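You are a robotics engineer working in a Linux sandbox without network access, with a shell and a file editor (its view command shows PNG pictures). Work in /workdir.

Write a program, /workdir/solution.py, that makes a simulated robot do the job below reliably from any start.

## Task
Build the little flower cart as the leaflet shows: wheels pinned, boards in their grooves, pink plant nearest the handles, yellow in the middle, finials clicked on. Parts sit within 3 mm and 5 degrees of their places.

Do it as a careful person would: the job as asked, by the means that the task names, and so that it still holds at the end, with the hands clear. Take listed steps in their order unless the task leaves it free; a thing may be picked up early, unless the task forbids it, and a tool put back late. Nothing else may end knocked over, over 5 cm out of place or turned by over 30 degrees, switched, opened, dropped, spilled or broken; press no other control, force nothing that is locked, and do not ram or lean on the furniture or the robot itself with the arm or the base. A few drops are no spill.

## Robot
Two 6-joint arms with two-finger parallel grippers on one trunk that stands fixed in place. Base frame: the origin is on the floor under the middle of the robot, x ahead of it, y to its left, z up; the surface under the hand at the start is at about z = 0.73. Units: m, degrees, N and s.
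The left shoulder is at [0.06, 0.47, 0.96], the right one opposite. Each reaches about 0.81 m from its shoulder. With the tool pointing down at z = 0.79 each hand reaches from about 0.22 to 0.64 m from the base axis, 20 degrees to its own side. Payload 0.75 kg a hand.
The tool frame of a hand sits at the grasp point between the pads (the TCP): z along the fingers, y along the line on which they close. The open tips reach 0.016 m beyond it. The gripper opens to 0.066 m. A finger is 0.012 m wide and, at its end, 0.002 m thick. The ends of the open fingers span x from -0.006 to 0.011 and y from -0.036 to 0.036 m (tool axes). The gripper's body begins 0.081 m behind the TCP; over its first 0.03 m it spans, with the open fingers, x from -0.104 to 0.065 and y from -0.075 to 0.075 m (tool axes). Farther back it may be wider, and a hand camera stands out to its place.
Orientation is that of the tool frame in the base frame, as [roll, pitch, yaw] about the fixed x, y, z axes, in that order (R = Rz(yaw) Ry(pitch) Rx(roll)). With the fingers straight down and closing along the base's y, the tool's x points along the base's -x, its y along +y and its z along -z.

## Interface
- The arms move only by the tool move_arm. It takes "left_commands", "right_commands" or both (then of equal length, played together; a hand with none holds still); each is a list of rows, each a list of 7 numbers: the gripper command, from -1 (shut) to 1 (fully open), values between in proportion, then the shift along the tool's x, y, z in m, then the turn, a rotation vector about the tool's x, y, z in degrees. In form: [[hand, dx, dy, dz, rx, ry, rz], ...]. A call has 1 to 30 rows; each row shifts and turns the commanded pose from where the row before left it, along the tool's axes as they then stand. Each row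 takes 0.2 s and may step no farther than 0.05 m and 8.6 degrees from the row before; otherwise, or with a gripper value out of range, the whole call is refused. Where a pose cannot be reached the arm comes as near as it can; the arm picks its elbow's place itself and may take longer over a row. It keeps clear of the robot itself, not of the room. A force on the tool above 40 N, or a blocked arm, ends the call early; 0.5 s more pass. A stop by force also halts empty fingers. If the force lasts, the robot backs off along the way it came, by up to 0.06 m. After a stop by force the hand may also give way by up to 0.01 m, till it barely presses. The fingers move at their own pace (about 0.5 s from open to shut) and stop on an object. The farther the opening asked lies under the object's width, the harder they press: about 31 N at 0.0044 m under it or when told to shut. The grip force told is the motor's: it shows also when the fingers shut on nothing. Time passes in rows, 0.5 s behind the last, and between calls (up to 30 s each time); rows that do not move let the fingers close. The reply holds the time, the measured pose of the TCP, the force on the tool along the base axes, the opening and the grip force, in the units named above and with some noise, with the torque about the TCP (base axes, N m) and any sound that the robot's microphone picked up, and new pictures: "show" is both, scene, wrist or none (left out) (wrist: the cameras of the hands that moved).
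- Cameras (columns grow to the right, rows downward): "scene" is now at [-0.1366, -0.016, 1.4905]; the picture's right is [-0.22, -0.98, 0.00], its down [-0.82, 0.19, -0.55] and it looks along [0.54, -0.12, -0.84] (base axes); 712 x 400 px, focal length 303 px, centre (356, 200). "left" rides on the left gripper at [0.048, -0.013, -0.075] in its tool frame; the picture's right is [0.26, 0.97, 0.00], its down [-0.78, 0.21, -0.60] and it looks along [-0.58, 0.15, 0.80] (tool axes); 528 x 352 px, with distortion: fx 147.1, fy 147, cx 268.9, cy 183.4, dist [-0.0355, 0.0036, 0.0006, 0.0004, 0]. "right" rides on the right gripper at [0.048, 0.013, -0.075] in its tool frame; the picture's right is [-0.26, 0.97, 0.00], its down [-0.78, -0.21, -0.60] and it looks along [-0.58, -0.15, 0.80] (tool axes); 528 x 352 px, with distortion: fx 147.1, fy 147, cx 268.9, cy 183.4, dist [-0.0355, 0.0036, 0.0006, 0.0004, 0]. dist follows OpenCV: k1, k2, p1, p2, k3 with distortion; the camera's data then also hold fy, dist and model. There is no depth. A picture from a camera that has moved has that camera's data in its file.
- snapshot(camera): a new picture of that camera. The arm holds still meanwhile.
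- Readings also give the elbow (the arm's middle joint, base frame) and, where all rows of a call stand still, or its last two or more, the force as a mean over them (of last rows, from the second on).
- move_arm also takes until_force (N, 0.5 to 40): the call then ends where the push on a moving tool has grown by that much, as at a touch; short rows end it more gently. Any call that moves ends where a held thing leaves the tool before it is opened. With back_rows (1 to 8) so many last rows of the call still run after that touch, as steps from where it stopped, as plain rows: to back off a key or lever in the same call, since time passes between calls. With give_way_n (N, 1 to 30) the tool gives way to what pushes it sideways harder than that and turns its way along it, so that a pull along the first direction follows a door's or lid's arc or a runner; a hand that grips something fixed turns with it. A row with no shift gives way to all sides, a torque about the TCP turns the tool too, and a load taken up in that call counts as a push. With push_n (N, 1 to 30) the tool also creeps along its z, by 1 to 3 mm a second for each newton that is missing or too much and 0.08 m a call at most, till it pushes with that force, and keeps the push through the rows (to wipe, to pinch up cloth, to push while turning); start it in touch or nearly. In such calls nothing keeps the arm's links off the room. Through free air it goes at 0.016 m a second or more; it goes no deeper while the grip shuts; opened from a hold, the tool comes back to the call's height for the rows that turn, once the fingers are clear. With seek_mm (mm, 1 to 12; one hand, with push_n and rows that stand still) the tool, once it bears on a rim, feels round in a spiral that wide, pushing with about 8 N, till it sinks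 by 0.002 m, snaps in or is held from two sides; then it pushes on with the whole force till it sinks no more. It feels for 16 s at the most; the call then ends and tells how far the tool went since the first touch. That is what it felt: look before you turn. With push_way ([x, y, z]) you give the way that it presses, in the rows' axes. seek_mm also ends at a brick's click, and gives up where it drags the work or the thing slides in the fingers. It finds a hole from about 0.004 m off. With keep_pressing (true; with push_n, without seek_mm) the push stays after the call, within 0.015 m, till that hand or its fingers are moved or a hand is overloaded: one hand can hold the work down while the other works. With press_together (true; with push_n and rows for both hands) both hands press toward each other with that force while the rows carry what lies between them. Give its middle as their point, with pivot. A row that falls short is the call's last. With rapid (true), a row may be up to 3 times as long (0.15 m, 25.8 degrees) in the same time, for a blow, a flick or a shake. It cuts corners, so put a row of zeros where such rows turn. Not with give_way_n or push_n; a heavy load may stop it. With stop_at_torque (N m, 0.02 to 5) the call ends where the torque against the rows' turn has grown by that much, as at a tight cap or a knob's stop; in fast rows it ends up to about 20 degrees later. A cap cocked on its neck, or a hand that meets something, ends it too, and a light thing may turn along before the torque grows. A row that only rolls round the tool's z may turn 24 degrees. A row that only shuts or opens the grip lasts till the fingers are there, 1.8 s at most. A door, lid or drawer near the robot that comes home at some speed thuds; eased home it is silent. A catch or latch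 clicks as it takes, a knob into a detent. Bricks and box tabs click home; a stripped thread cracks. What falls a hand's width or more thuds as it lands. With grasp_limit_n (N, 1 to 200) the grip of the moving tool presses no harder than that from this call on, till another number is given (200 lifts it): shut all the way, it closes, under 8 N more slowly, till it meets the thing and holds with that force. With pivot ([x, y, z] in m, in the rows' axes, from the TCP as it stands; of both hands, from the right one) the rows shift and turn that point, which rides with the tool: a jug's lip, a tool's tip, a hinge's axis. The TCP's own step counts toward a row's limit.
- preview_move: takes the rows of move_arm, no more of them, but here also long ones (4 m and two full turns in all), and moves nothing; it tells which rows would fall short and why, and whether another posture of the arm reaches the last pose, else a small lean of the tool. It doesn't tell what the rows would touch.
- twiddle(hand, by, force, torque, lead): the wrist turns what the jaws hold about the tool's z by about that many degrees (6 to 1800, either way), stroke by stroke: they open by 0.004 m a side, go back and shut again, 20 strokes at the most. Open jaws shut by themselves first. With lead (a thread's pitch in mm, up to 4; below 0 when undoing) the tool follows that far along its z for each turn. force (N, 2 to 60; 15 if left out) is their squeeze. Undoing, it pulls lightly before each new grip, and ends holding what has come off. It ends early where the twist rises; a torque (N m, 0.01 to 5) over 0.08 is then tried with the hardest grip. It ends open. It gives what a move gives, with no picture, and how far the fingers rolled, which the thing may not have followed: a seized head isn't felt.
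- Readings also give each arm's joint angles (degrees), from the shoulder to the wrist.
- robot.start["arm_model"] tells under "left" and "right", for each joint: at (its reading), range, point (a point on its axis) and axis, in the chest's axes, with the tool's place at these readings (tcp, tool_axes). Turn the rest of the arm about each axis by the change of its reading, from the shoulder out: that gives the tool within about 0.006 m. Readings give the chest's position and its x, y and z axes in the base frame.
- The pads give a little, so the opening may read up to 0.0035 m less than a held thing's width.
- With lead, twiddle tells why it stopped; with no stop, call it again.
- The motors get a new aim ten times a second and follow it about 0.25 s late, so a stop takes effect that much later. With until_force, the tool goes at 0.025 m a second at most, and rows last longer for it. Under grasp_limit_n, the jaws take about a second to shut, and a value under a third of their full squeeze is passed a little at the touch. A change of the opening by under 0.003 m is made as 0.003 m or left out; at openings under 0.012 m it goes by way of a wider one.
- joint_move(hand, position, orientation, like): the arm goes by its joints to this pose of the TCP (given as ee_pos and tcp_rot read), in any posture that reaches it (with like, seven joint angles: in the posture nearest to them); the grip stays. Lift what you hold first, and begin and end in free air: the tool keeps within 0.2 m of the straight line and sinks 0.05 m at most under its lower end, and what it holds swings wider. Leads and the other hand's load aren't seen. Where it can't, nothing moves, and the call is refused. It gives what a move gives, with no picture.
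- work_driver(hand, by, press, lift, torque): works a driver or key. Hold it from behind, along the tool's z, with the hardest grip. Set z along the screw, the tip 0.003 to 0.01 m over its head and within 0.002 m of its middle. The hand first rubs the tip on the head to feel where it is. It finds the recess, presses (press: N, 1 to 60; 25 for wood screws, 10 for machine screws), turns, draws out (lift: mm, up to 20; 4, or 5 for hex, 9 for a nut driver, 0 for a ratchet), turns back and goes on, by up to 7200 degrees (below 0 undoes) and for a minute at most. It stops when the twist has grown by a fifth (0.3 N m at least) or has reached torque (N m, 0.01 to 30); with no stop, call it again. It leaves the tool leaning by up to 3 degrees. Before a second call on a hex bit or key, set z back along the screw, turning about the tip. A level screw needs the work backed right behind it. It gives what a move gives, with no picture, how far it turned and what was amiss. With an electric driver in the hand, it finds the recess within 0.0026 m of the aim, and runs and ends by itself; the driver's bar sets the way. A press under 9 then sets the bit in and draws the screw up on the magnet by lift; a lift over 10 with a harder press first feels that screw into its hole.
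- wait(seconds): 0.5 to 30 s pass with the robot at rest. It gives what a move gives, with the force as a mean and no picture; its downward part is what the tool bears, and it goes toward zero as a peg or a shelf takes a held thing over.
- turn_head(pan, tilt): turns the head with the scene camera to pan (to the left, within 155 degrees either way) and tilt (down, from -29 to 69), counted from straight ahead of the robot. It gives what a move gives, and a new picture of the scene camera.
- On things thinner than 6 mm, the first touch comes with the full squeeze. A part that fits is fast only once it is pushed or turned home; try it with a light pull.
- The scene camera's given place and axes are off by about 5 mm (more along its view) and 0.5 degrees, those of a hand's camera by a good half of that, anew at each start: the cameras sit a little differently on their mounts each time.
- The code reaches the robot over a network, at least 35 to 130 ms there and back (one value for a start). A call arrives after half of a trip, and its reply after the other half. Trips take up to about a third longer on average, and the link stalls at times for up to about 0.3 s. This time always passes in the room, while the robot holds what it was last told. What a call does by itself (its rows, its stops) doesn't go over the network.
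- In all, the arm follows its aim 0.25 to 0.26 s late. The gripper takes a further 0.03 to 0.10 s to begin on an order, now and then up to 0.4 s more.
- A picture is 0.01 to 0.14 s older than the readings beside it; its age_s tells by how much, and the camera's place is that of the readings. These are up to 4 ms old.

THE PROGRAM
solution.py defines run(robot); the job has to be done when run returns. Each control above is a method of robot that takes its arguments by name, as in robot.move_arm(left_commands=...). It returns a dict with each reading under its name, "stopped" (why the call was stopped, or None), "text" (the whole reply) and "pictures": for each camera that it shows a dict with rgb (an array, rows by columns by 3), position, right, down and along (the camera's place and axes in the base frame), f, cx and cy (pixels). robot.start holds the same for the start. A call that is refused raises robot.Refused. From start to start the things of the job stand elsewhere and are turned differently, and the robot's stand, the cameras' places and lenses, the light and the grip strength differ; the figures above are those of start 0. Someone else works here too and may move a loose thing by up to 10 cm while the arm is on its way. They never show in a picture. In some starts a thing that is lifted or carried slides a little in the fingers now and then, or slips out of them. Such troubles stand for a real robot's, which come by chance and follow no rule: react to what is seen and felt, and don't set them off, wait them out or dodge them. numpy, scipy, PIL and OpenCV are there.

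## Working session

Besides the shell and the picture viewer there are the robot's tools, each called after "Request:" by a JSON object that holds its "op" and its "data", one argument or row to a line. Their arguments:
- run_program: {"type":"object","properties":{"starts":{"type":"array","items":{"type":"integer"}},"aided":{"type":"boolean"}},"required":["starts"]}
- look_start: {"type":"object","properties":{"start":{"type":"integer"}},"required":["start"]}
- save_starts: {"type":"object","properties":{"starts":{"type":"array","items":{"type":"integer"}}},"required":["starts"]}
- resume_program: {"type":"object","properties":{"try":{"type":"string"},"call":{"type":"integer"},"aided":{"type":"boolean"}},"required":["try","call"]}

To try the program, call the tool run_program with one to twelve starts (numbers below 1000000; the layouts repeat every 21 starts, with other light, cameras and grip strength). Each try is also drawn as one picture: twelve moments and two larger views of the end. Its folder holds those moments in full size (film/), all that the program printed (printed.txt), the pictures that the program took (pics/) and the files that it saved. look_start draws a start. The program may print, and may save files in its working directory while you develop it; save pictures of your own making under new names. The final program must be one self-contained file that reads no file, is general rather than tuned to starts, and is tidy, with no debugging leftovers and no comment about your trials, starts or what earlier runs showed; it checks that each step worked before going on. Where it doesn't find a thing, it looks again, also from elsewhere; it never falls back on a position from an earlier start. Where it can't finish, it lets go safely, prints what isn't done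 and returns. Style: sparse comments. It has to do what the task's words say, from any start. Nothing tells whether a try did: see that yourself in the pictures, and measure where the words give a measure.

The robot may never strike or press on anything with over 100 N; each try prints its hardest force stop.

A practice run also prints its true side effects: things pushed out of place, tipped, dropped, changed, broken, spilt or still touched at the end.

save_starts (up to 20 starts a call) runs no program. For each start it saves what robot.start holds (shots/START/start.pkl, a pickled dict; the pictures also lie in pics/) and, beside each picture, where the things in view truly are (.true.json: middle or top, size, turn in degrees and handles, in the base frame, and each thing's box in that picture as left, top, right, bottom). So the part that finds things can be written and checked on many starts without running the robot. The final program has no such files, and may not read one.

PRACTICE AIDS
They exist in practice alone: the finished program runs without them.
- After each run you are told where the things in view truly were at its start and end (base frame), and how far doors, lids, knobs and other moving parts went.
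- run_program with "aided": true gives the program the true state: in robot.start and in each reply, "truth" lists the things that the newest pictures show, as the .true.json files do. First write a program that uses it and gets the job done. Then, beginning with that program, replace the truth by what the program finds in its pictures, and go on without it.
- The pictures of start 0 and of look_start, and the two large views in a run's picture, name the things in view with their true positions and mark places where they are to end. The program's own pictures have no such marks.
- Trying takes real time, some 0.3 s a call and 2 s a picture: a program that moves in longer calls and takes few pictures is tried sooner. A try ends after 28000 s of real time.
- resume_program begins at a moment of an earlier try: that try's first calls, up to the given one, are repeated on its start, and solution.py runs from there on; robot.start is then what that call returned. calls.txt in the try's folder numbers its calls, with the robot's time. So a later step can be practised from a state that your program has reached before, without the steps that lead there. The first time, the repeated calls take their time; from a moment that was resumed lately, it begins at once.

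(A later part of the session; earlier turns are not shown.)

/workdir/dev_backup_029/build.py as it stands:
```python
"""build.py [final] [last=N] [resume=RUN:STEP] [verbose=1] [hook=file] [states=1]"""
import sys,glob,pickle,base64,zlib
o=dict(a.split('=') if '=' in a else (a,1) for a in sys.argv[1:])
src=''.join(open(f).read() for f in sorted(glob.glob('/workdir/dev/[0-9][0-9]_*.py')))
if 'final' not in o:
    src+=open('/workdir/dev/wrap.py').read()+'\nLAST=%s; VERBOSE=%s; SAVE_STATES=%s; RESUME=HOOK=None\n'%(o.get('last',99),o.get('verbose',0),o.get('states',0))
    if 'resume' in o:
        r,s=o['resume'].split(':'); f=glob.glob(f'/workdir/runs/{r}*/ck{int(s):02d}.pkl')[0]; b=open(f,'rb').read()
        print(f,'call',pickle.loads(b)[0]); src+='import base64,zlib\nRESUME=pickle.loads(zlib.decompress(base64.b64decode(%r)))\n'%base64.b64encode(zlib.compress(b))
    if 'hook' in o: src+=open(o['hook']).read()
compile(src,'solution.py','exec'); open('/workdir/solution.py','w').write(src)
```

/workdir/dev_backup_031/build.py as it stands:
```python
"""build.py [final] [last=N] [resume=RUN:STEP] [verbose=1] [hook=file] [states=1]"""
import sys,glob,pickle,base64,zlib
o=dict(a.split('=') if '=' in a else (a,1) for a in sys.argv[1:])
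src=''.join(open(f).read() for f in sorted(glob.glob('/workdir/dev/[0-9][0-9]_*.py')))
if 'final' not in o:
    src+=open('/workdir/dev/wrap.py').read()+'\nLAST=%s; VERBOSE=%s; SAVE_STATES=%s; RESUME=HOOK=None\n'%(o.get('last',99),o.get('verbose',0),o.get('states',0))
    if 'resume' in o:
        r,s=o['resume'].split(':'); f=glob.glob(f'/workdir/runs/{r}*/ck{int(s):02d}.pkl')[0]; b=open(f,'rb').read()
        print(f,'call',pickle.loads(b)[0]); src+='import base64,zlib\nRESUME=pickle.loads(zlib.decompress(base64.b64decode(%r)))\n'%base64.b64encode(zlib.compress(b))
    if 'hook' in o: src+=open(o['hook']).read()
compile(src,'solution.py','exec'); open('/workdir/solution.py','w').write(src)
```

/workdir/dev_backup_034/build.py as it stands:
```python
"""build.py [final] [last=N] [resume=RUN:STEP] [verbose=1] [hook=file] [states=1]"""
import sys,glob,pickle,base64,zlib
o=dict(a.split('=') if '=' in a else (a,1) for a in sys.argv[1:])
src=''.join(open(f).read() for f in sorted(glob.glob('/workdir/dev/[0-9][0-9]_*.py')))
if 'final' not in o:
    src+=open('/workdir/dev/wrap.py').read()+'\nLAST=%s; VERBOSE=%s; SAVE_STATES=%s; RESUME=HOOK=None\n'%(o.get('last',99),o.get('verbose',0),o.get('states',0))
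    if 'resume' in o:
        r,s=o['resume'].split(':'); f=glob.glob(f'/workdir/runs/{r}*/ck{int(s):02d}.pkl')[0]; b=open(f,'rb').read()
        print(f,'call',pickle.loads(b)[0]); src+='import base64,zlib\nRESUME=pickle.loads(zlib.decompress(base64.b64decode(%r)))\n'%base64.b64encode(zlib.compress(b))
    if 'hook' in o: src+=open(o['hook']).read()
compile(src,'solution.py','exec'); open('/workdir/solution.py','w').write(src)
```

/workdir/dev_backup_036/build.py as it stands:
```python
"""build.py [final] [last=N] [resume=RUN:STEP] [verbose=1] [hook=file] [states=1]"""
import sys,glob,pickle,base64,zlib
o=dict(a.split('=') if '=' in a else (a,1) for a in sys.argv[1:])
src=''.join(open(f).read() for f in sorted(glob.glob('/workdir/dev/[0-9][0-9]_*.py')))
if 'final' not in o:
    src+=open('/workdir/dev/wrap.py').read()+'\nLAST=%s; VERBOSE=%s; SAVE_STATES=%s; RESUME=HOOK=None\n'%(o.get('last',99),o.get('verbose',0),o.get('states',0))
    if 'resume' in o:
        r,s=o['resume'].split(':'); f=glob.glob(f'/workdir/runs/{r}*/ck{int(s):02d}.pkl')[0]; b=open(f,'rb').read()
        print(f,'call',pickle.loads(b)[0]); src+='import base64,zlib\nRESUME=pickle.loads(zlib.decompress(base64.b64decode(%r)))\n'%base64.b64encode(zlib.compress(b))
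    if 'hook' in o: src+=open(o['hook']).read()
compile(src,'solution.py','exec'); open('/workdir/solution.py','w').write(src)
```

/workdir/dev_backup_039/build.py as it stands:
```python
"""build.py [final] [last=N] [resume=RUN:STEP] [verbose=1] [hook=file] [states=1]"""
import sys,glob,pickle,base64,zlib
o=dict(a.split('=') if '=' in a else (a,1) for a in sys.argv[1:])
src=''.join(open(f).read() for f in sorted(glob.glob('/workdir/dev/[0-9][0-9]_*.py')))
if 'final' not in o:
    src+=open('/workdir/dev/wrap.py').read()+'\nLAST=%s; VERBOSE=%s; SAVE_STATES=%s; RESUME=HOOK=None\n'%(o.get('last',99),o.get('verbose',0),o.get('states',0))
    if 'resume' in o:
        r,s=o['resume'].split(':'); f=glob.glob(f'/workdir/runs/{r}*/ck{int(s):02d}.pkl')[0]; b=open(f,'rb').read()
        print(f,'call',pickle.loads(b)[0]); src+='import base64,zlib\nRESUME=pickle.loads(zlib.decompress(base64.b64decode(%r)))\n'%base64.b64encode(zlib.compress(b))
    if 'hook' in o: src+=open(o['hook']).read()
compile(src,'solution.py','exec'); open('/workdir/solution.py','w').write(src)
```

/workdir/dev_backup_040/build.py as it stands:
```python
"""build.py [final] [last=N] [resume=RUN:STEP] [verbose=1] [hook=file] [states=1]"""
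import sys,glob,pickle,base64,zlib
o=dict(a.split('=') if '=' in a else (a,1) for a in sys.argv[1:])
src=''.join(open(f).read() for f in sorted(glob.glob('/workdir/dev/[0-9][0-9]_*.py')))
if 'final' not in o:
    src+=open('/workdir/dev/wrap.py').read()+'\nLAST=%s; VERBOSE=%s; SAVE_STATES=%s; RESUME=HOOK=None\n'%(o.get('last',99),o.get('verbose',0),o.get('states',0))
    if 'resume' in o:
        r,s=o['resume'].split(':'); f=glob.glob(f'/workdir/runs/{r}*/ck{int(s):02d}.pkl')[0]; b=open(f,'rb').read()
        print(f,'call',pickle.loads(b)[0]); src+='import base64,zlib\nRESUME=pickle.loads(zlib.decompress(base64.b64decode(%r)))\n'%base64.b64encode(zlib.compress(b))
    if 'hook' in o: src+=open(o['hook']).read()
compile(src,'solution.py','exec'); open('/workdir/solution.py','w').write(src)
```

View /workdir/pics/a.png

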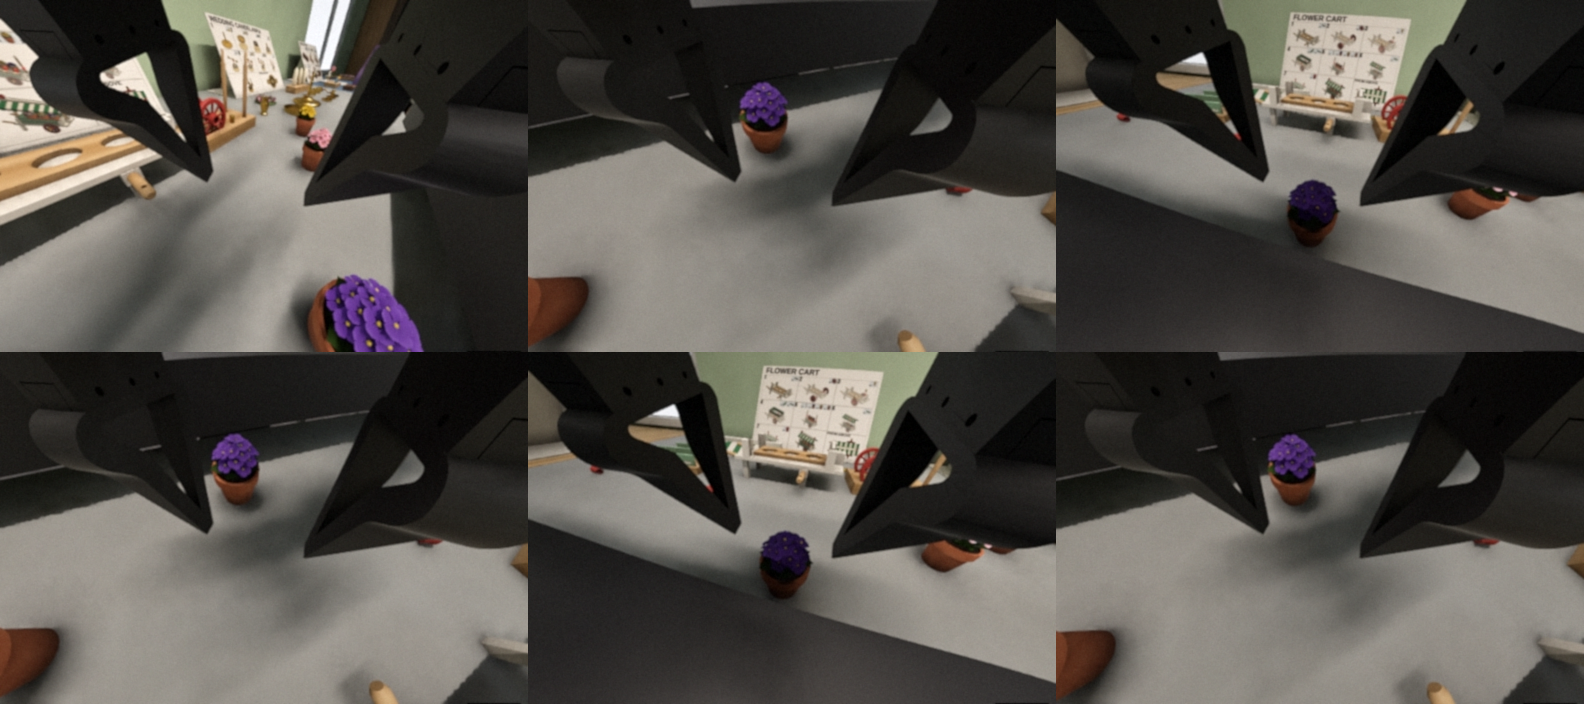

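```bash
cd /workdir && sed -n 420,1000p solution.py
```

```text
        clean = (ca == ca2) & (cb == cb2) & ((na * na2).sum(1) > 0.45) & ((nb * nb2).sum(1) > 0.45)
        change = shade(cb, np.where(clean[:, None], nb2, nb)) - shade(ca, np.where(clean[:, None], na2, na))
        light = change.mean(1, keepdims=True)
        hue, unknown = change - light, (ca * cb == UNKNOWN) & (np.maximum(ca, cb) != BLACK)
        tint = np.linalg.norm(hue, axis=1)
        self.either = np.where(unknown, tint < 0.25, (tint < 0.12) & (abs(light[:, 0]) < 0.2))
        self.shiny = ((ca == BRASS) | (cb == BRASS)) & (np.maximum(ca, cb) != BLACK)
        self.way = unit(np.where(self.either[:, None], 1, hue + 0.3 * light * ~(unknown | self.shiny)[:, None]))
        self.expected = np.maximum((change * self.way).sum(1), 0.2)
        self.weight = np.minimum(np.linalg.norm(run[k], axis=1) / 3, 1) * np.where(clean, 1, 0.3) / (1 + self.either)
        self.owner, self.local, self.uv, self.normal = owner[k], local[k], uv[k], normal[k]
        self.seen = np.bincount(self.owner, self.weight, len(wanted))
        self.trust = self.weight / (1 + self.seen[self.owner] / 150)

    def match(self, view, reach):
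        """Three candidate offsets (px along the normal) for each point, and their strengths."""
        steps, n = np.arange(-2 * reach - 1, 2 * reach + 2) / 2, self.normal[:, None]
        at = self.uv[:, None] + n * steps[:, None]
        s = ((view.sample(view.log, at + n) - view.sample(view.log, at - n)) * self.way[:, None]).sum(-1)
        s = np.where(self.either[:, None], abs(s), s)
        s = s / (abs(s) + 0.35 * self.expected[:, None])
        peak = np.where((s[:, 1:-1] >= s[:, :-2]) & (s[:, 1:-1] > s[:, 2:]), s[:, 1:-1], 0)
        best = np.argsort(-peak, 1)[:, :3]
        strength, where = np.take_along_axis(peak, best, 1), steps[1:-1][best]
        fine = where[..., None] + np.arange(-5, 6) / 2
        at = self.uv[:, None, None] + n[:, None] * fine[..., None]
        raw = view.sample(view.linear, at)
        if self.shiny.any():
            raw[self.shiny] = np.einsum('nijk,nk->nij', view.sample(view.log, at[self.shiny]), self.way[self.shiny])[..., None]
        slope = ((raw[:, :, 4:] - raw[:, :, :-4]) * (raw[:, :, 8:9] - raw[:, :, 2:3])).sum(-1)
        j = slope[..., 1:-1].argmax(-1)[..., None]
        a, b, c = (np.take_along_axis(slope, j + i, -1)[..., 0] for i in range(3))
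        sub = np.clip(0.5 * (a - c) / np.minimum(a - 2 * b + c, -1e-12), -1, 1)
        return where + (j[..., 0] - 2 + sub) / 2, np.where(strength > 0.3, strength, 0)


class Fit:
    """Nudges a camera and some bodies (six numbers each in y, prior covariance `spread`) till the edges agree.

    `riders` are the bodies that move with the camera. `match` is the share of the edges that was found.
    """

    def __init__(self, view, cam, bodies, wanted, spread, riders):
        self.view, self.cam, self.bodies, self.wanted, self.riders = view, cam, bodies, wanted, riders
        self.spread = self.after = spread
        self.firm, self.y = np.linalg.inv(spread), np.zeros(len(spread))
        self.match = self.score = self.vague = 0.0
        self.matches, self.good = np.zeros(len(wanted)), np.zeros(len(wanted), bool)
        self.trace()

    def placed(self, y):
        return nudged(self.cam, y[:6]), [nudged(self.bodies[i][1], d) for i, d in zip(self.wanted, y[6:].reshape(-1, 6))]

    def trace(self):
        cam, poses = self.placed(self.y)
        bodies = [(shape, poses[self.wanted.index(i)] if i in self.wanted else cam @ inv(self.cam) @ T if i in self.riders else T)
                  for i, (shape, T) in enumerate(self.bodies)]
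        self.edges = Edges(self.view, cam, bodies, self.wanted)
        self.seen = self.edges.seen.sum()

    def pixels(self, y):
        """Where the edge points fall for y, and how they move with it."""
        (cam, poses), e, n = self.placed(y), self.edges, len(self.edges.owner)
        T = np.array(poses)[e.owner]
        points = np.einsum('nij,nj->ni', T[:, :3, :3], e.local) + T[:, :3, 3]
        p = put(inv(cam), points)
        uv = self.view.project(p)
        D = np.stack([self.view.project(p + 1e-5 * axis) - uv for axis in cam[:3, :3]], -1) / 1e-5
        J = np.zeros((n, 2, len(poses) + 1, 6))
        J[:, :, 0] = -np.concatenate([D, cross((points - cam[:3, 3])[:, None], D)], -1)
        J[np.arange(n), :, e.owner + 1] = np.concatenate([D, cross((points - T[:, :3, 3])[:, None], D)], -1)
        return uv, J.reshape(n, 2, len(y))

    def refine(self, y, reach, scales):
        """Robust least squares on the picture's edges within reach (px); returns y and its score."""
        e = self.edges
        e.uv = self.pixels(y)[0]
        found, strength = e.match(self.view, reach)
        rows = np.arange(len(found))
        for scale in scales:
            uv, J = self.pixels(y)
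            J = np.einsum('nij,ni->nj', J, e.normal)
            miss = found - ((uv - e.uv) * e.normal).sum(1)[:, None]
            like = strength ** 2 / (1 + (miss / scale) ** 2) ** 2
            best = like.argmax(1)
            self.miss, self.like = miss[rows, best], like[rows, best]
            w = e.trust * self.like / max(scale, 0.6) ** 2
            self.after = np.linalg.inv(self.firm + (J.T * w) @ J)
            y = y + self.after @ (J.T @ (w * self.miss) - self.firm @ y)
        return y, (e.weight * self.like).sum() - 0.5 * y @ self.firm @ y

    def settle(self, y):
        if self.vague > 4:
            y = self.refine(y, 7, (4, 3))[0]
        return self.refine(self.refine(y, 4, (2.5, 1.5))[0], 2, (1, 0.8))

    def foreseen(self, trust=1.0):
        """The covariance that a good picture would leave."""
        J = np.einsum('nij,ni->nj', self.pixels(self.y)[1], self.edges.normal)
        return np.linalg.inv(self.firm + trust * (J.T * self.edges.trust) @ J)

    def guesses(self, root, weights, tries):
        """A few well separated values of y that suit the picture, by an annealed random search along the columns of root."""
        rng, e = np.random.default_rng(1), self.edges
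        k = rng.choice(len(weights), min(np.count_nonzero(weights), 250), replace=False, p=weights / weights.sum())
        uv, J = self.pixels(self.y)
        across = np.einsum('nij,ni->nj', J[k], e.normal[k]) @ root / np.sqrt(len(k))
        _, size, modes = np.linalg.svd(across, full_matrices=False)
        self.vague = max(self.vague, size[0])
        if size[0] < 1:
            return []
        size, root = size[size > 0.4], root @ modes[size > 0.4].T
        move = (J[k] @ root).reshape(-1, len(size))
        probe = (e.normal[k][:, :, None] * e.way[k][:, None]).reshape(-1, 6).astype(np.float32)
        blurs = [blur for blur in (4, 4, 3, 3, 2, 2, 1.5, 1.5, 1) if blur < max(size[0] * 0.7, 1.6)]
        count = 50 + int(tries * min(1, size[0] / 8) ** 1.5)
        z = rng.normal(size=(count, len(size))) * 1.5 * (size > min(blurs[0] / 2, size[0] / 3))
        for blur in blurs:
            at = uv[k] + (z @ move.T).reshape(len(z), -1, 2)
            s = sum(np.einsum('ijk,jk->ij', self.view.sample(g, at), probe[:, 3 * i:3 * i + 3])
                    for i, g in enumerate(self.view.slopes(blur)))
            s = np.where(e.either[k], abs(s), s)
            score = (s / (abs(s) + 0.35 * e.expected[k])).mean(1) - 0.002 * (z * z).sum(1)
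            rest, kept = z[np.argsort(-score)[:300]], []
            while len(rest) and len(kept) < 6 * blur:
                kept.append(rest[0])
                rest = rest[np.linalg.norm((rest - rest[0]) * size, axis=1) > blur]
            z = np.repeat(kept, 40, 0)
            jitter = rng.normal(size=z.shape) * np.minimum(0.6 * blur / size, 0.7) * (rng.random(z.shape) < size / blur)
            z += jitter * (np.arange(len(z)) % 40 > 0)[:, None]
        return [self.y + root @ z for z in kept[:4]]

    def choose(self, trials):
        self.y = max(trials, key=lambda trial: trial[1])[0]

    def polish(self):
        e = self.edges
        self.y, self.score = self.refine(self.y, 3, (1.2, 0.8, 0.6, 0.5))
        hit = (self.like > 0.04) & (abs(self.miss) < 0.8)
        hits, total = (np.bincount(e.owner, e.weight ** 2 * counted, len(e.seen)) for counted in (hit, 1))
        self.match, self.matches = hits.sum() / total.sum(), hits / (total + 1e-9)

    def run(self, tries=2500):
        if self.seen > 2:
            self.choose(map(self.settle, [self.y] + self.guesses(np.linalg.cholesky(self.spread), self.edges.trust, tries)))
            self.trace()
        if self.seen <= 2:
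            return self
        self.polish()
        e = self.edges
        if self.vague > 3:
            for k in np.flatnonzero((self.matches < 0.75) & (e.seen > 12) & (len(e.seen) > 1)):
                own = slice(6 * k + 6, 6 * k + 12)
                root = 1.3 * np.eye(len(self.y))[:, own] @ np.linalg.cholesky(np.linalg.inv(self.firm[own, own]))
                guesses = self.guesses(root, e.trust * (e.owner == k), tries)[:2]
                self.choose(self.refine(y, 3, (2, 1.2, 0.8)) for y in [self.y] + guesses)
            self.choose([self.refine(self.y, 2, (1, 0.8)), self.settle(self.y)])
            self.polish()
        self.good = (e.seen > 3) & (self.matches > min(0.38 + 0.02 * self.vague, 0.55))
        self.good &= e.seen[self.good].sum() > max(min(3 + 2 * self.vague, 30), 0.25 * self.seen)
        if self.good.any() and not self.good[e.owner].all():
            e.trust *= self.good[e.owner]
            self.y = self.refine(self.y, 2, (0.6, 0.5))[0]
        return self


# ---------------------------------------------------------------- the kit and the robot as solids

def chassis():
    """Origin on the table under the deck's middle; the handles point along -x."""
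    seats = [Cone(WOOD, (x, 0, 56), (x, 0, 64), 18.1) for x in (-53, 0, 53)]
    pin_holes = [Cone(DARK, (40, y, 30), (40, y, 48), 2.5, edges=False) for y in (-80.8, 80.8)]
    solids = [box(WHITE, (-119, 119), (-50, 50), (48, 56)), box(WOOD, (-81, 81), (-32, 32), (56, 64), cuts=seats),
              box(WHITE, (87, 93), (-38.5, 38.5), (56, 94)), box(WHITE, (31, 49), (-49.8, 49.8), (30, 48)),
              Cone(WOOD, (40, -89, 39), (40, 89, 39), 6, cuts=pin_holes)]
    marks, a = [], np.arange(12) * np.pi / 6
    for s in (-1, 1):
        solids += [box(WHITE, (s * 100, s * 118), (-11, 11), (56, 80), cuts=[
                       Cone(DARK, (s * 109, 0, 56), (s * 109, 0, 78.7), 5.4),
                       Cone(WHITE, (s * 109, 0, 78.7), (s * 109, 0, 80), 5.4, 6.7, edges=False)]),
                   Cone(WOOD, (-119, s * 38, 52), (-160, s * 38, 58.5), 4),
                   box(WHITE, (-106, -94), (s * 30, s * 42), (0, 48)),
                   box(WHITE, (34, 46), (s * 28, s * 34), (0, 30), edges=False),
                   Cone(WOOD, (40, s * 89, 39), (40, s * 92, 39), 6, 3.8)]
        marks.append(np.c_[40 + 2.5 * np.cos(a), s * 80.8 + 2.5 * np.sin(a), 39 + np.sqrt(36 - (2.5 * np.cos(a)) ** 2)])
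        for t in (-1, 1):
            solids.append(box(WHITE, (s * 82, s * 98), (t * 34, t * 50), (56, 90), cuts=[
                box(DARK, (s * 82, s * 86.6), (t * 38.6, t * 45.4), (56, 90)),
                box(DARK, (s * 86.6, s * 93.4), (t * 34, t * 38.6), (56, 90))]))
    return Shape(solids, marks)


def wheel():
    bore = [Cone(DARK, (0, 0, -11), (0, 0, 11), 6.4, edges=False)]
    bore += [Cone(DARK, (0, 0, s * 9.6), (0, 0, s * 11), 6.4, 7.8, edges=False) for s in (-1, 1)]
    rim = Cone(RED, (0, 0, -4), (0, 0, 4), 36.6, cuts=[Cone(RED, (0, 0, -4), (0, 0, 4), 29)])
    return Shape([rim] + lathe(RED, [(-11, 10), (0, 12.6), (11, 10)], cuts=bore))


def board(half):
    return Shape([box(SAGE, (-half, half), (-3, 3), (-19, 19)),
                  box(WHITE, (7.5 - half, half - 7.5), (-3.1, 3.1), (-2.3, 2.3))])


def plant(colour):
    soil = [Cone(DARK, (0, 0, 40), (0, 0, 43.5), 20.5)]
    return Shape([*lathe(CLAY, [(0, 16.3), (32, 21.2)]), Cone(CLAY, (0, 0, 32), (0, 0, 43.5), 23, cuts=soil),
                  *lathe(DARK, [(40, 12), (55, 17)], edges=False),
                  *lathe(colour, [(55, 20.5), (63, 18.5), (71, 7)], edges=False)])


def canopy():
    solids = [box(WHITE, (-121, 121), (-9, 9), (33, 49),
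                  cuts=[Cone(DARK, (x, 0, 33), (x, 0, 49), 3.6) for x in (-109, 109)])]
    for s, k in itertools.product((-1, 1), range(11)):
        colour, xs = (GREEN, WHITE)[k % 2], (22 * k - 121, 22 * k - 99)
        slope = pose((0, 0, 41.3 * MM), rz(90 - 90 * s) @ rx(-25.5))
        solids += [box(colour, xs, (9, 61), (-2, 0), T=slope), box(colour, xs, (s * 53, s * 55), (0, 15), edges=False)]
    return Shape(solids)


def finger(s):
    """In the tool's axes, with the jaws shut."""
    sections = [(16, -1.65, 8.45, -0.1, 1.74), (-36, -20.7, 18.6, 5.24, 24.8), (-44, -23, 26, 6, 25.5),
                (-58, -25, 28, 7, 27), (-81, -23, 22, 8, 27)]
    sections = [(z, x0, x1, s * y0, s * y1) for z, x0, x1, y0, y1 in sections]
    return Shape([Block(BLACK, a, b, edges=a[0] > 0) for a, b in zip(sections, sections[1:])])


CHASSIS, WHEEL, CANOPY = chassis(), wheel(), canopy()
SIDE_BOARD, TAIL_BOARD = board(86), board(38)
PLANTS = {'pink': plant(PINK), 'yellow': plant(YELLOW), 'purple': plant(PURPLE)}
PIN = Shape([Cone(BRASS, (0, 0, -18.5), (0, 0, -15), 0.6, 2, edges=False),
             *lathe(BRASS, [(-15, 2), (0, 2), (0, 5.7), (14.8, 5.7), (16.5, 4.1)])])
POLE = Shape(lathe(WOOD, [(0, 5), (130, 5), (130, 3.2), (150.5, 3.2), (154, 1.6)]))
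FINIAL = Shape([Ball(RED, (0, 0, 3), 9.2),
                Cone(RED, (0, 0, -12), (0, 0, -2), 6.8, cuts=[Cone(DARK, (0, 0, -12), (0, 0, -2), 3.4)])])
BOARD_RACK = Shape([box(WOOD, (-97.5, 97.5), (-65, 65), (0, 18), cuts=[
    box(DARK, (-half, half), (y - 3.5, y + 3.5), (6, 18)) for y, half in ((-50, 87), (0, 87), (50, 39))])])
WHEEL_RACK = Shape([box(WOOD, (-90, 90), (-50, 50), (0, 27), cuts=[hole for y in (-30, 30) for hole in (
    box(DARK, (-75, -15), (y - 4.5, y + 4.5), (6, 27)),
    Cone(DARK, (15, y, 6), (15, y, 27), 2.8), Cone(DARK, (65, y, 6), (65, y, 27), 5.6))])])
LEAFLET = Shape([box(WHITE, (0, 3), (-210, 210), (0, 297), T=pose(R=ry(26)))])
FINGERS = finger(-1), finger(1)
PALM_BOXES = [((-24, 28), (-75, 75), (-103, -81)), ((-104, -24), (-28, 28), (-138, -96)), ((28, 65), (-32, 32), (-110, -72))]
PALM = Shape([*(box(BLACK, *sides, edges=False) for sides in PALM_BOXES),
              box(BLACK, (15, 28), (-70, 70), (-81, -73), edges=False),
              Cone(BLACK, (0, 0, -103), (0, 0, -225), 42, edges=False)])
LINK = Shape([Cone(BLACK, (0, 0, -30), (0, 0, 330), 42, edges=False)])
BEYOND = Shape([box(UNKNOWN, (200, 900), (s * 520, s * 900), (730, 850)) for s in (-1, 1.25)])
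PLINTH = Shape([box(BLACK, (-300, 183), (-650, 650), (0, 96), edges=False)])


# ---------------------------------------------------------------- what is known of the places (a Kalman filter)

def sigmas(mm, deg):
    """Six standard deviations from one or three for the shift and one or three for the turn."""
    return np.r_[np.broadcast_to(mm, 3) * MM, np.broadcast_to(deg, 3) * DEG]
< truncated lines 259-285 >
...read):
        self.P[k], self.P[:, k] = 0, 0
        self.P[k, k] = spread

    def correct(self, J, noise, y, after):
        """Takes in that J @ state, blurred by noise, turned out as y with covariance `after`."""
        S = J @ self.P @ J.T + noise + 1e-12 * np.eye(len(y))
        K = np.linalg.solve(S, J @ self.P).T
        self.P -= K @ (S - after) @ K.T
        self.P = (self.P + self.P.T) / 2
        for node in self.arms + self.things:
            node.amend(K @ y)

    def solids(self):
        return [t for t in self.things if t.shape and t.found()]

    def bodies(self, without=()):
        return [(t.shape, t.pose()) for t in self.solids() if t not in without] + self.links()

    def links(self, without=None):
        return [body for arm in self.arms if arm is not without for body in arm.links(arm.posture())]


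class Thing:
    """Something whose pose T on its parent (or in the room) is estimated; T is None while it is not found."""

    def __init__(self, world, name, shape=None, parent=None, T=None, sigma=np.zeros(6)):
        self.world, self.name, self.shape, self.parent, self.T = world, name, shape, parent, T
        self.k, self.gain = world.allot(sigma), 1.0
        world.things.append(self)

    def pose(self):
        return self.parent.pose() @ self.T if self.parent else self.T

    def found(self):
        return self.T is not None and (not isinstance(self.parent, Thing) or self.parent.found())

    def jacobian(self):
        J, A = np.zeros((6, World.SIZE)), np.eye(4)
        if self.parent:
            A = self.parent.pose()
            J = carried(A, A @ self.T) @ self.parent.jacobian()
        J[:, self.k] += both(A)
        return J

    def amend(self, d):
        if self.T is not None:
            self.T = nudged(self.T, d[self.k])

    def set(self, parent, T, sigma, about=None):
        self.parent, self.T = parent, T
        self.world.reset(self.k, 0)
        self.loosen(sigma, about)

    def loosen(self, sigma, about=None):
        """Adds doubt, in the parent's axes; the turns are about its own origin or another point."""
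        M = np.eye(6) if about is None else carried(pose(about), self.T)
        self.world.P[self.k, self.k] += M @ np.diag(sigma ** 2) @ M.T

    def distance(self, point):
        return self.shape.distance(put(inv(self.pose()), point[None]))[0]

    def rides_on(self, other):
        return self is other or self.parent is other or isinstance(self.parent, Thing) and self.parent.rides_on(other)

    def doubt(self, other):
        """Covariance of this pose as seen from another thing, in the room's axes."""
        J = self.jacobian() - carried(other.pose(), self.pose()) @ other.jacobian()
        return J @ self.world.P @ J.T


# ---------------------------------------------------------------- reading one picture

def unlike(seen, expected, shiny=False):
    """From 0 to 1, how little two log colours agree."""
    d = seen - expected
    light, tint = d.mean(-1), expected.std(-1) * 1.73
    hue = ((d * d).sum(-1) - 3 * light ** 2) / (0.06 + (0.15 + 0.12 * shiny) * tint) ** 2
    return 1 - np.exp(-0.5 * (hue + (light / (0.3 + 0.4 * shiny)) ** 2))


def on_bench(points):
    return (abs(points[..., 0] - 0.54) < 0.34) & (abs(points[..., 1] - 0.07) < 0.58)


FALLEN, PROPPED = 40, 50  # the costs of ways to lie that come only of a fall


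class Rest:
    """A way to lie on the table, the same again after `period` degrees, with the cost of putting a part down so."""

    def __init__(self, R, period, cost=0):
        self.R, self.period, self.cost = R, period, cost

    def poses(self, shape, step, level=0):
        height = TABLE + level - (shape.hull @ self.R.T)[:, 2].min()
        return [pose((0, 0, height), rz(yaw) @ self.R) for yaw in range(0, self.period, step)]


ROUND_ABOUT = np.array([rz(a)[:2, 0] for a in range(0, 360, 6)])


def lattice(xs, ys):
    return np.stack(np.meshgrid(xs, ys), -1).reshape(-1, 2)


class Sight:
    """A picture compared with the model of the world."""

    def __init__(self, world, camera, view):
        self.world, self.camera, self.view, self.found, self.amiss = world, camera, view, [], []

    def log(self):
        pixels = lattice(*(np.arange(5, n, 10) for n in self.view.size))
        far, colour, _, _ = self.cast(pixels)
        bare = pixels[(colour == GREY) & on_bench(self.eye() + self.rays(pixels) * far[:, None])]
        return np.log(self.view.rgb * self.balance(bare) + 25).astype(np.float32)

    def balance(self, bare):
        """A smooth gain that turns the bare table grey."""
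        def terms(pixels):
            u, v = ((pixels - bare.mean(0)) / self.view.size[0] * 4).T
            return np.c_[np.ones_like(u), np.tanh(u), np.tanh(v), np.tanh(u * u)]

        if len(bare) < 60:
            return self.camera.gain
        gains, A = np.log(COLOURS[GREY] / (self.view.sample(self.view.rgb, bare) + 1)), terms(bare)
        k = np.r_[[np.median(gains, 0)], np.zeros((3, 3))]
        self.camera.gain = np.exp(k[0])
        for _ in range(4):
            w = np.exp(-((gains - A @ k) ** 2).sum(1) / 0.06)
            k = np.linalg.solve((A.T * w) @ A + np.diag([1e-3, 1, 1, 1]) * (0.02 * w.sum() + 1), (A.T * w) @ gains)
        return np.exp(terms(lattice(*map(np.arange, self.view.size))) @ k).reshape(self.view.rgb.shape)

    def eye(self):
        return self.camera.pose()[:3, 3]

    def rays(self, pixels):
        return self.view.rays(pixels) @ self.camera.pose()[:3, :3].T

    def cast(self, pixels, without=()):
        return cast(self.world.bodies(without), self.eye(), self.rays(pixels))

    def trace(self, *things):
        solids, camera = self.world.solids(), self.camera
        J = np.concatenate([node.jacobian() for node in (camera, *things)])
        rough = [sigmas(0.12, 0.06 + 0.003 / t.shape.radius) * (3 if isinstance(t.parent, Thing) else 1) for t in things]
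        noise = np.diag(np.concatenate([sigmas(0.05, 0.04), *rough]) ** 2)
        riders = [i for i, t in enumerate(solids) if camera.parent and t.rides_on(camera.parent)]
        wanted, spread = list(map(solids.index, things)), J @ self.world.P @ J.T + noise
        fit = Fit(self.view, camera.pose(), self.world.bodies(), wanted, spread, riders)
        fit.J, fit.noise = J, noise
        return fit

    def fit(self, *things, doubting=()):
        """Fits the things' edges, corrects the world by them and returns those that were found.

        After a poor match it tries again, less sure of those in `doubting`.
        """
        fit = self.trace(*things).run()
        if doubting and fit.seen > 10 and fit.match < 0.66:
            kept = self.world.P.copy()
            for node in doubting:
                node.unsettle()
            bold = self.trace(*things).run()
            if bold.good.any() and bold.match > fit.match + 0.05 + 2 / fit.seen and bold.score > 1.15 * fit.score + 2:
                fit = bold
            else:
                self.world.P = kept
        if fit.good.any():
            self.world.correct(fit.J, fit.noise, fit.y, fit.after)
        found = list(itertools.compress(things, fit.good))
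        self.found += found
        self.amiss += [t for t, seen, match in zip(things, fit.edges.seen, fit.matches)
                       if seen > (55 if t.shape.radius > 0.09 else 15) and match < 0.2]
        return found

    def assume(self, thing, trust=1.0):
        """Takes the picture to show a thing where it is expected."""
        fit = self.trace(thing)
        self.world.correct(fit.J, fit.noise, fit.y, fit.foreseen(trust))

    def presence(self, thing):
        """From -1 (its place looks empty) to 1 (it looks as it should); 0 also if that cannot be seen."""
        points = put(inv(self.camera.pose()) @ thing.pose(), thing.shape.hull)
        if (points[:, 2] < 0.01).all():
            return 0.0
        uv = np.clip(self.view.project(points[points[:, 2] > 0.01]), 1, self.view.size - 2)
        pixels = lattice(*np.linspace(uv.min(0), uv.max(0), 30).T)
        _, colour, normal, which = self.cast(pixels)
        k = which == self.world.solids().index(thing)
        if not k.any():
            return 0.0
        behind = self.cast(pixels[k], [thing])[1:3]
        there, gone, seen = shade(colour[k], normal[k]), shade(*behind), self.view.sample(self.log, pixels[k])
        plain = (seen.mean(1) > np.log(60)) & (colour[k] != behind[0])
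        room = (unlike(there, gone) * plain).sum() + 4 * 900 / (np.ptp(uv, axis=0).prod() + 1)
        return ((unlike(seen, gone) - unlike(seen, there, colour[k] == BRASS)) * plain).sum() / room

    def around(self, thing):
        """The shares of a ring round a small thing that are hidden, and that show more of its colour."""
        middle = put(inv(self.camera.pose()) @ thing.pose(), thing.shape.centre)
        ring = middle + ROUND_ABOUT @ frame(middle)[:, :2].T * (thing.shape.radius + 0.004)
        pixels = self.view.project(ring)
        _, colour, normal, _ = self.cast(pixels, [thing])
        hidden, seen, own = (colour == BLACK) | ~self.view.shows(ring), self.view.sample(self.log, pixels), thing.shape.colour[0]
        alike = unlike(seen, shade(own, 0.6 * EZ), own == BRASS) < unlike(seen, shade(colour, normal)) - 0.2
        return hidden.mean(), (alike & ~hidden).mean()


class Search:
    """Looks in a picture for what the known bodies do not explain."""

    def __init__(self, sight):
        self.view, self.log, self.eye, self.rays = sight.view, sight.log, sight.eye(), sight.rays
        size = tuple(int(n) for n in self.view.size)
        pixels = lattice(*(np.arange(0.5, n, 2) for n in size))
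        far, colour, normal, which = sight.cast(pixels)
        printed = np.isin(which, [i for i, thing in enumerate(sight.world.solids()) if thing.shape is LEAFLET])
        bench = on_bench(self.eye + self.rays(pixels) * far[:, None]) & (colour != BLACK) & ~printed
        maps = far, bench, colour == GREY, shade(colour, normal)
        self.far, self.bench, self.bare, expected = (
            cv2.resize(x.reshape(size[1] // 2, size[0] // 2, -1).astype(np.float32), size, interpolation=cv2.INTER_NEAREST)
            for x in maps)
        shadows = expected - 0.35, *(np.roll(expected, by, (0, 1)) for by in ((2, 0), (-2, 0), (0, 2), (0, -2)))
        self.odd = np.min([unlike(self.log, x) for x in (expected, *shadows)], 0)

    def at_height(self, pixel, z):
        ray = self.rays(pixel)
        return self.eye + ray * (z - self.eye[2]) / min(ray[2], -0.05)

    def strangers(self):
        """Boxes round whatever else stands on the table, each as tall as it could be."""
        odd = cv2.morphologyEx((self.odd * self.bench * self.bare > 0.5).astype(np.uint8), cv2.MORPH_OPEN, np.ones((4, 4)))
        count, labels = cv2.connectedComponents(odd)
        boxes = []
        for label in range(1, count):
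            x, y, z = np.transpose([self.at_height(pixel, TABLE) for pixel in np.argwhere(labels == label)[::3, ::-1]]) / MM
            if min(np.ptp(x), np.ptp(y)) > 35:
                boxes.append(Shape([box(UNKNOWN, (x.min(), x.max()), (y.min(), y.max()), (z[0], z[0] + min(np.ptp(x), 120)))]))
        return boxes

    def seeds(self, colours, radius, count):
        """Pixels at the middle of unexplained patches of these colours and about this size."""
        off_colour = np.min([unlike(self.log, shade(c, 0.6 * EZ), c == BRASS) for c in colours], 0)
        self.hued = np.maximum(self.odd - off_colour, 0).astype(np.float32)
        reach = self.view.f[0] * radius / np.percentile(self.far[self.bench > 0], 30)
        near, wide = (cv2.GaussianBlur(self.hued, (0, 0), max(1.0, reach / 3) * k) for k in (1, 2.5))
        blobs, seeds = (near - (1.5 if radius < 0.03 else 0.5) * wide) * self.bench, []
        while len(seeds) < count and blobs.max() > 0.01:
            v, u = np.unravel_index(blobs.argmax(), blobs.shape)
            seeds.append(np.array([u, v], float))
            cv2.circle(blobs, (int(u), int(v)), int(reach * 0.8) + 3, 0, -1)
        return seeds

    def rate(self, parts, T, pixel, span):
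        """Slides a picture of the parts, turned and raised as by T, about a pixel. Returns the best (quality, pixel, pose)."""
        shape = parts[0][0]
        centre = put(T, shape.centre)
        middle = self.at_height(pixel, centre[2])
        size = min(self.view.f[0] * shape.radius / np.linalg.norm(middle - self.eye), 150)
        stride = max(size / 16, 0.7)
        grid = lattice(*[np.arange(-22, 23) * stride] * 2)
        placed = shifted(T, middle - centre)
        depth, colour, normal, which = cast([(s, placed @ U) for s, U in parts], self.eye, self.rays(pixel + grid))
        mask = (which >= 0).reshape(45, 45).astype(np.uint8)
        gap, band = (2 * int(px / stride + 0.7) + 1 for px in (0.8 + size / 30, 2.8 + size / 7))
        ring = cv2.dilate(mask, np.ones((band, band))) > cv2.dilate(mask, np.ones((gap, gap)))
        inner, outer = (k[::len(k) // n + 1] for k, n in ((np.flatnonzero(mask), 250), (np.flatnonzero(ring), 100)))
        if not len(inner) or not len(outer):
            return -1.0, pixel, placed
        shifts = pixel + lattice(*[np.linspace(-1, 1, 11) * (span * size + 1)] * 2)
        at, sample = shifts[:, None] + grid[inner], self.view.sample
        shown = (sample(self.far, at) > depth[inner] - 0.01) & ((at > 0) & (at < self.view.size - 1)).all(-1)
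        gain = sample(self.odd, at) - unlike(sample(self.log, at), shade(colour[inner], normal[inner]), colour[inner] == BRASS)
        quality = (gain * shown).sum(1) / np.maximum(shown.sum(1), 0.6 * len(inner))
        around = shifts[:, None] + grid[outer]
        quality -= (0.3 * sample(self.odd, around) + 0.4 * sample(self.hued, around)).mean(1) * ring.sum() / mask.sum()
        best = quality.argmax()
        return quality[best], shifts[best], shifted(T, self.at_height(shifts[best], centre[2]) - centre)

    def find(self, parts, rests, near=None, least=0, supports=()):
        """Likely poses of the parts, as (quality, pose, rest), the best first. The first part carries the others.

        It lies on the table or on one of the supports (thing, height).
        """
        found, shape = [], parts[0][0]
        colours = {int(c) for part, _ in parts for c in part.colour} - {DARK, WHITE} or {WHITE}
        for seed in self.seeds(colours, shape.radius, 6 if shape.radius > 0.1 else 10):
            levels = [0] + [height for thing, height in supports
                            if thing.distance(self.at_height(seed, TABLE + height)) < shape.radius / 2]
            for level, rest in itertools.product(levels, rests):
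                if near is not None and np.linalg.norm(self.at_height(seed, TABLE + level)[:2] - near[:2]) > 0.05 + shape.radius:
                    continue
                quality, pixel, T = max((self.rate(parts, T, seed, 0.5) for T in rest.poses(shape, 15, level)),
                                        key=lambda r: r[0])
```

```bash
cd /workdir && python dev/build.py last=5
```

```text
(no output)
```

Request:
{"op": "run_program", "data": {
  "starts": [78,20],
  "aided": true
}}

```text
start 78: the program ran to its end; ended at 812 s after 605 calls; force stops 0; side effects: none; picture: runs/041_start78/film.png
truly, at the start (base frame, m): cart chassis middle [0.513, 0.014, 0.777], turned -91.0 degrees; side board middle [0.449, 0.309, 0.755], turned -84.0 degrees; side board middle [0.499, 0.315, 0.755], turned -84.0 degrees; tail board middle [0.548, 0.321, 0.755], turned -84.0 degrees; cart wheel middle [0.512, -0.202, 0.782], turned -84.0 degrees; linch pin middle [0.518, -0.262, 0.756], turned -84.0 degrees; canopy pole middle [0.524, -0.311, 0.813], turned -84.0 degrees; cart wheel middle [0.571, -0.195, 0.782], turned -84.0 degrees; canopy pole middle [0.583, -0.305, 0.813], turned -84.0 degrees; striped canopy middle [0.67, 0.185, 0.754], turned -90.0 degrees; pink potted plant middle [0.341, 0.012, 0.766], turned -152.0 degrees; yellow potted plant middle [0.39, -0.381, 0.766], turned -94.0 degrees; purple potted plant middle [0.328, -0.092, 0.766], turned 134.0 degrees; ball finial middle [0.374, 0.121, 0.739], turned -113.0 degrees; ball finial middle [0.368, 0.434, 0.739], turned -96.0 degrees; drip pan middle [0.45, -0.845, 0.736], turned -90.0 degrees
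truly, at the end (base frame, m): cart chassis middle [0.355, 0.022, 0.777], turned -90.0 degrees; side board middle [0.449, 0.309, 0.755], turned -84.0 degrees; side board middle [0.499, 0.315, 0.755], turned -84.0 degrees; tail board middle [0.548, 0.321, 0.755], turned -84.0 degrees; cart wheel middle [0.417, -0.039, 0.768], turned -90.0 degrees; linch pin middle [0.274, -0.04, 0.774], turned -50.0 degrees; canopy pole middle [0.525, -0.311, 0.813], turned -84.0 degrees; cart wheel middle [0.294, -0.039, 0.769], turned 90.0 degrees; linch pin middle [0.436, -0.039, 0.774], turned -77.0 degrees; canopy pole middle [0.584, -0.304, 0.813], turned -84.0 degrees; striped canopy middle [0.67, 0.185, 0.754], turned -90.0 degrees; pink potted plant middle [0.326, -0.259, 0.766], turned -112.0 degrees; yellow potted plant middle [0.39, -0.381, 0.766], turned -94.0 degrees; purple potted plant middle [0.324, 0.261, 0.766], turned 94.0 degrees; ball finial middle [0.384, 0.22, 0.739], turned -103.0 degrees; ball finial middle [0.368, 0.434, 0.739], turned -96.0 degrees
Trouble with fitting a wheel: right arm: stopped in row 7 (right hand): the held thing left the tool; the commanded pose is now the measured one
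ended at step 6

start 20: the program ran to its end; ended at 1070 s after 648 calls; force stops 0; side effects: none; picture: runs/041_start20/film.png
truly, at the start (base frame, m): cart chassis middle [0.412, 0.07, 0.777], turned -113.0 degrees; side board middle [0.39, 0.352, 0.755], turned -81.0 degrees; side board middle [0.439, 0.36, 0.755], turned -81.0 degrees; tail board middle [0.489, 0.367, 0.755], turned -81.0 degrees; cart wheel middle [0.555, -0.2, 0.782], turned -90.0 degrees; linch pin middle [0.438, -0.186, 0.736], turned 126.0 degrees; canopy pole middle [0.555, -0.31, 0.813], turned -90.0 degrees; cart wheel middle [0.615, -0.2, 0.782], turned -90.0 degrees; canopy pole middle [0.615, -0.31, 0.813], turned -90.0 degrees; striped canopy middle [0.651, 0.159, 0.754], turned -81.0 degrees; pink potted plant middle [0.375, -0.154, 0.766], turned -75.0 degrees; yellow potted plant middle [0.415, -0.278, 0.766], turned 90.0 degrees; purple potted plant middle [0.386, -0.382, 0.766], turned -15.0 degrees; ball finial middle [0.739, 0.462, 0.739], turned -157.0 degrees; ball finial middle [0.743, 0.341, 0.739], turned -115.0 degrees; wheel rack middle [0.585, -0.245, 0.743], turned -90.0 degrees
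truly, at the end (base frame, m): cart chassis middle [0.349, 0.021, 0.777], turned -91.0 degrees; side board middle [0.39, 0.352, 0.755], turned -81.0 degrees; side board middle [0.439, 0.36, 0.755], turned -81.0 degrees; tail board middle [0.489, 0.367, 0.755], turned -81.0 degrees; cart wheel middle [0.409, -0.04, 0.768], turned -91.0 degrees; linch pin middle [0.268, -0.039, 0.774], turned -97.0 degrees; canopy pole middle [0.476, -0.356, 0.813], turned -91.0 degrees; cart wheel middle [0.287, -0.039, 0.768], turned -91.0 degrees; canopy pole middle [0.536, -0.357, 0.813], turned -91.0 degrees; striped canopy middle [0.651, 0.159, 0.754], turned -81.0 degrees; pink potted plant middle [0.316, -0.26, 0.766], turned -46.0 degrees; yellow potted plant middle [0.38, -0.232, 0.766], turned 105.0 degrees; purple potted plant middle [0.386, -0.382, 0.766], turned -15.0 degrees; flower dish middle [0.475, -0.55, 0.738], turned -90.0 degrees; leaflet middle [0.423, 0.791, 0.863], turned 180.0 degrees; board rack middle [0.439, 0.36, 0.739], turned -81.0 degrees
Trouble with fitting a linch pin: no hand can get at the linch pin
Not done: fitting a linch pin, fitting a tail board, fitting a side board, fitting a side board, fitting a pink plant, fitting a yellow plant, fitting a purple plant, fitting a pole, fitting a pole, fitting a canopy, fitting a finial, fitting a finial, clicking the finials on, putting the wheel rack back, the last check
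```

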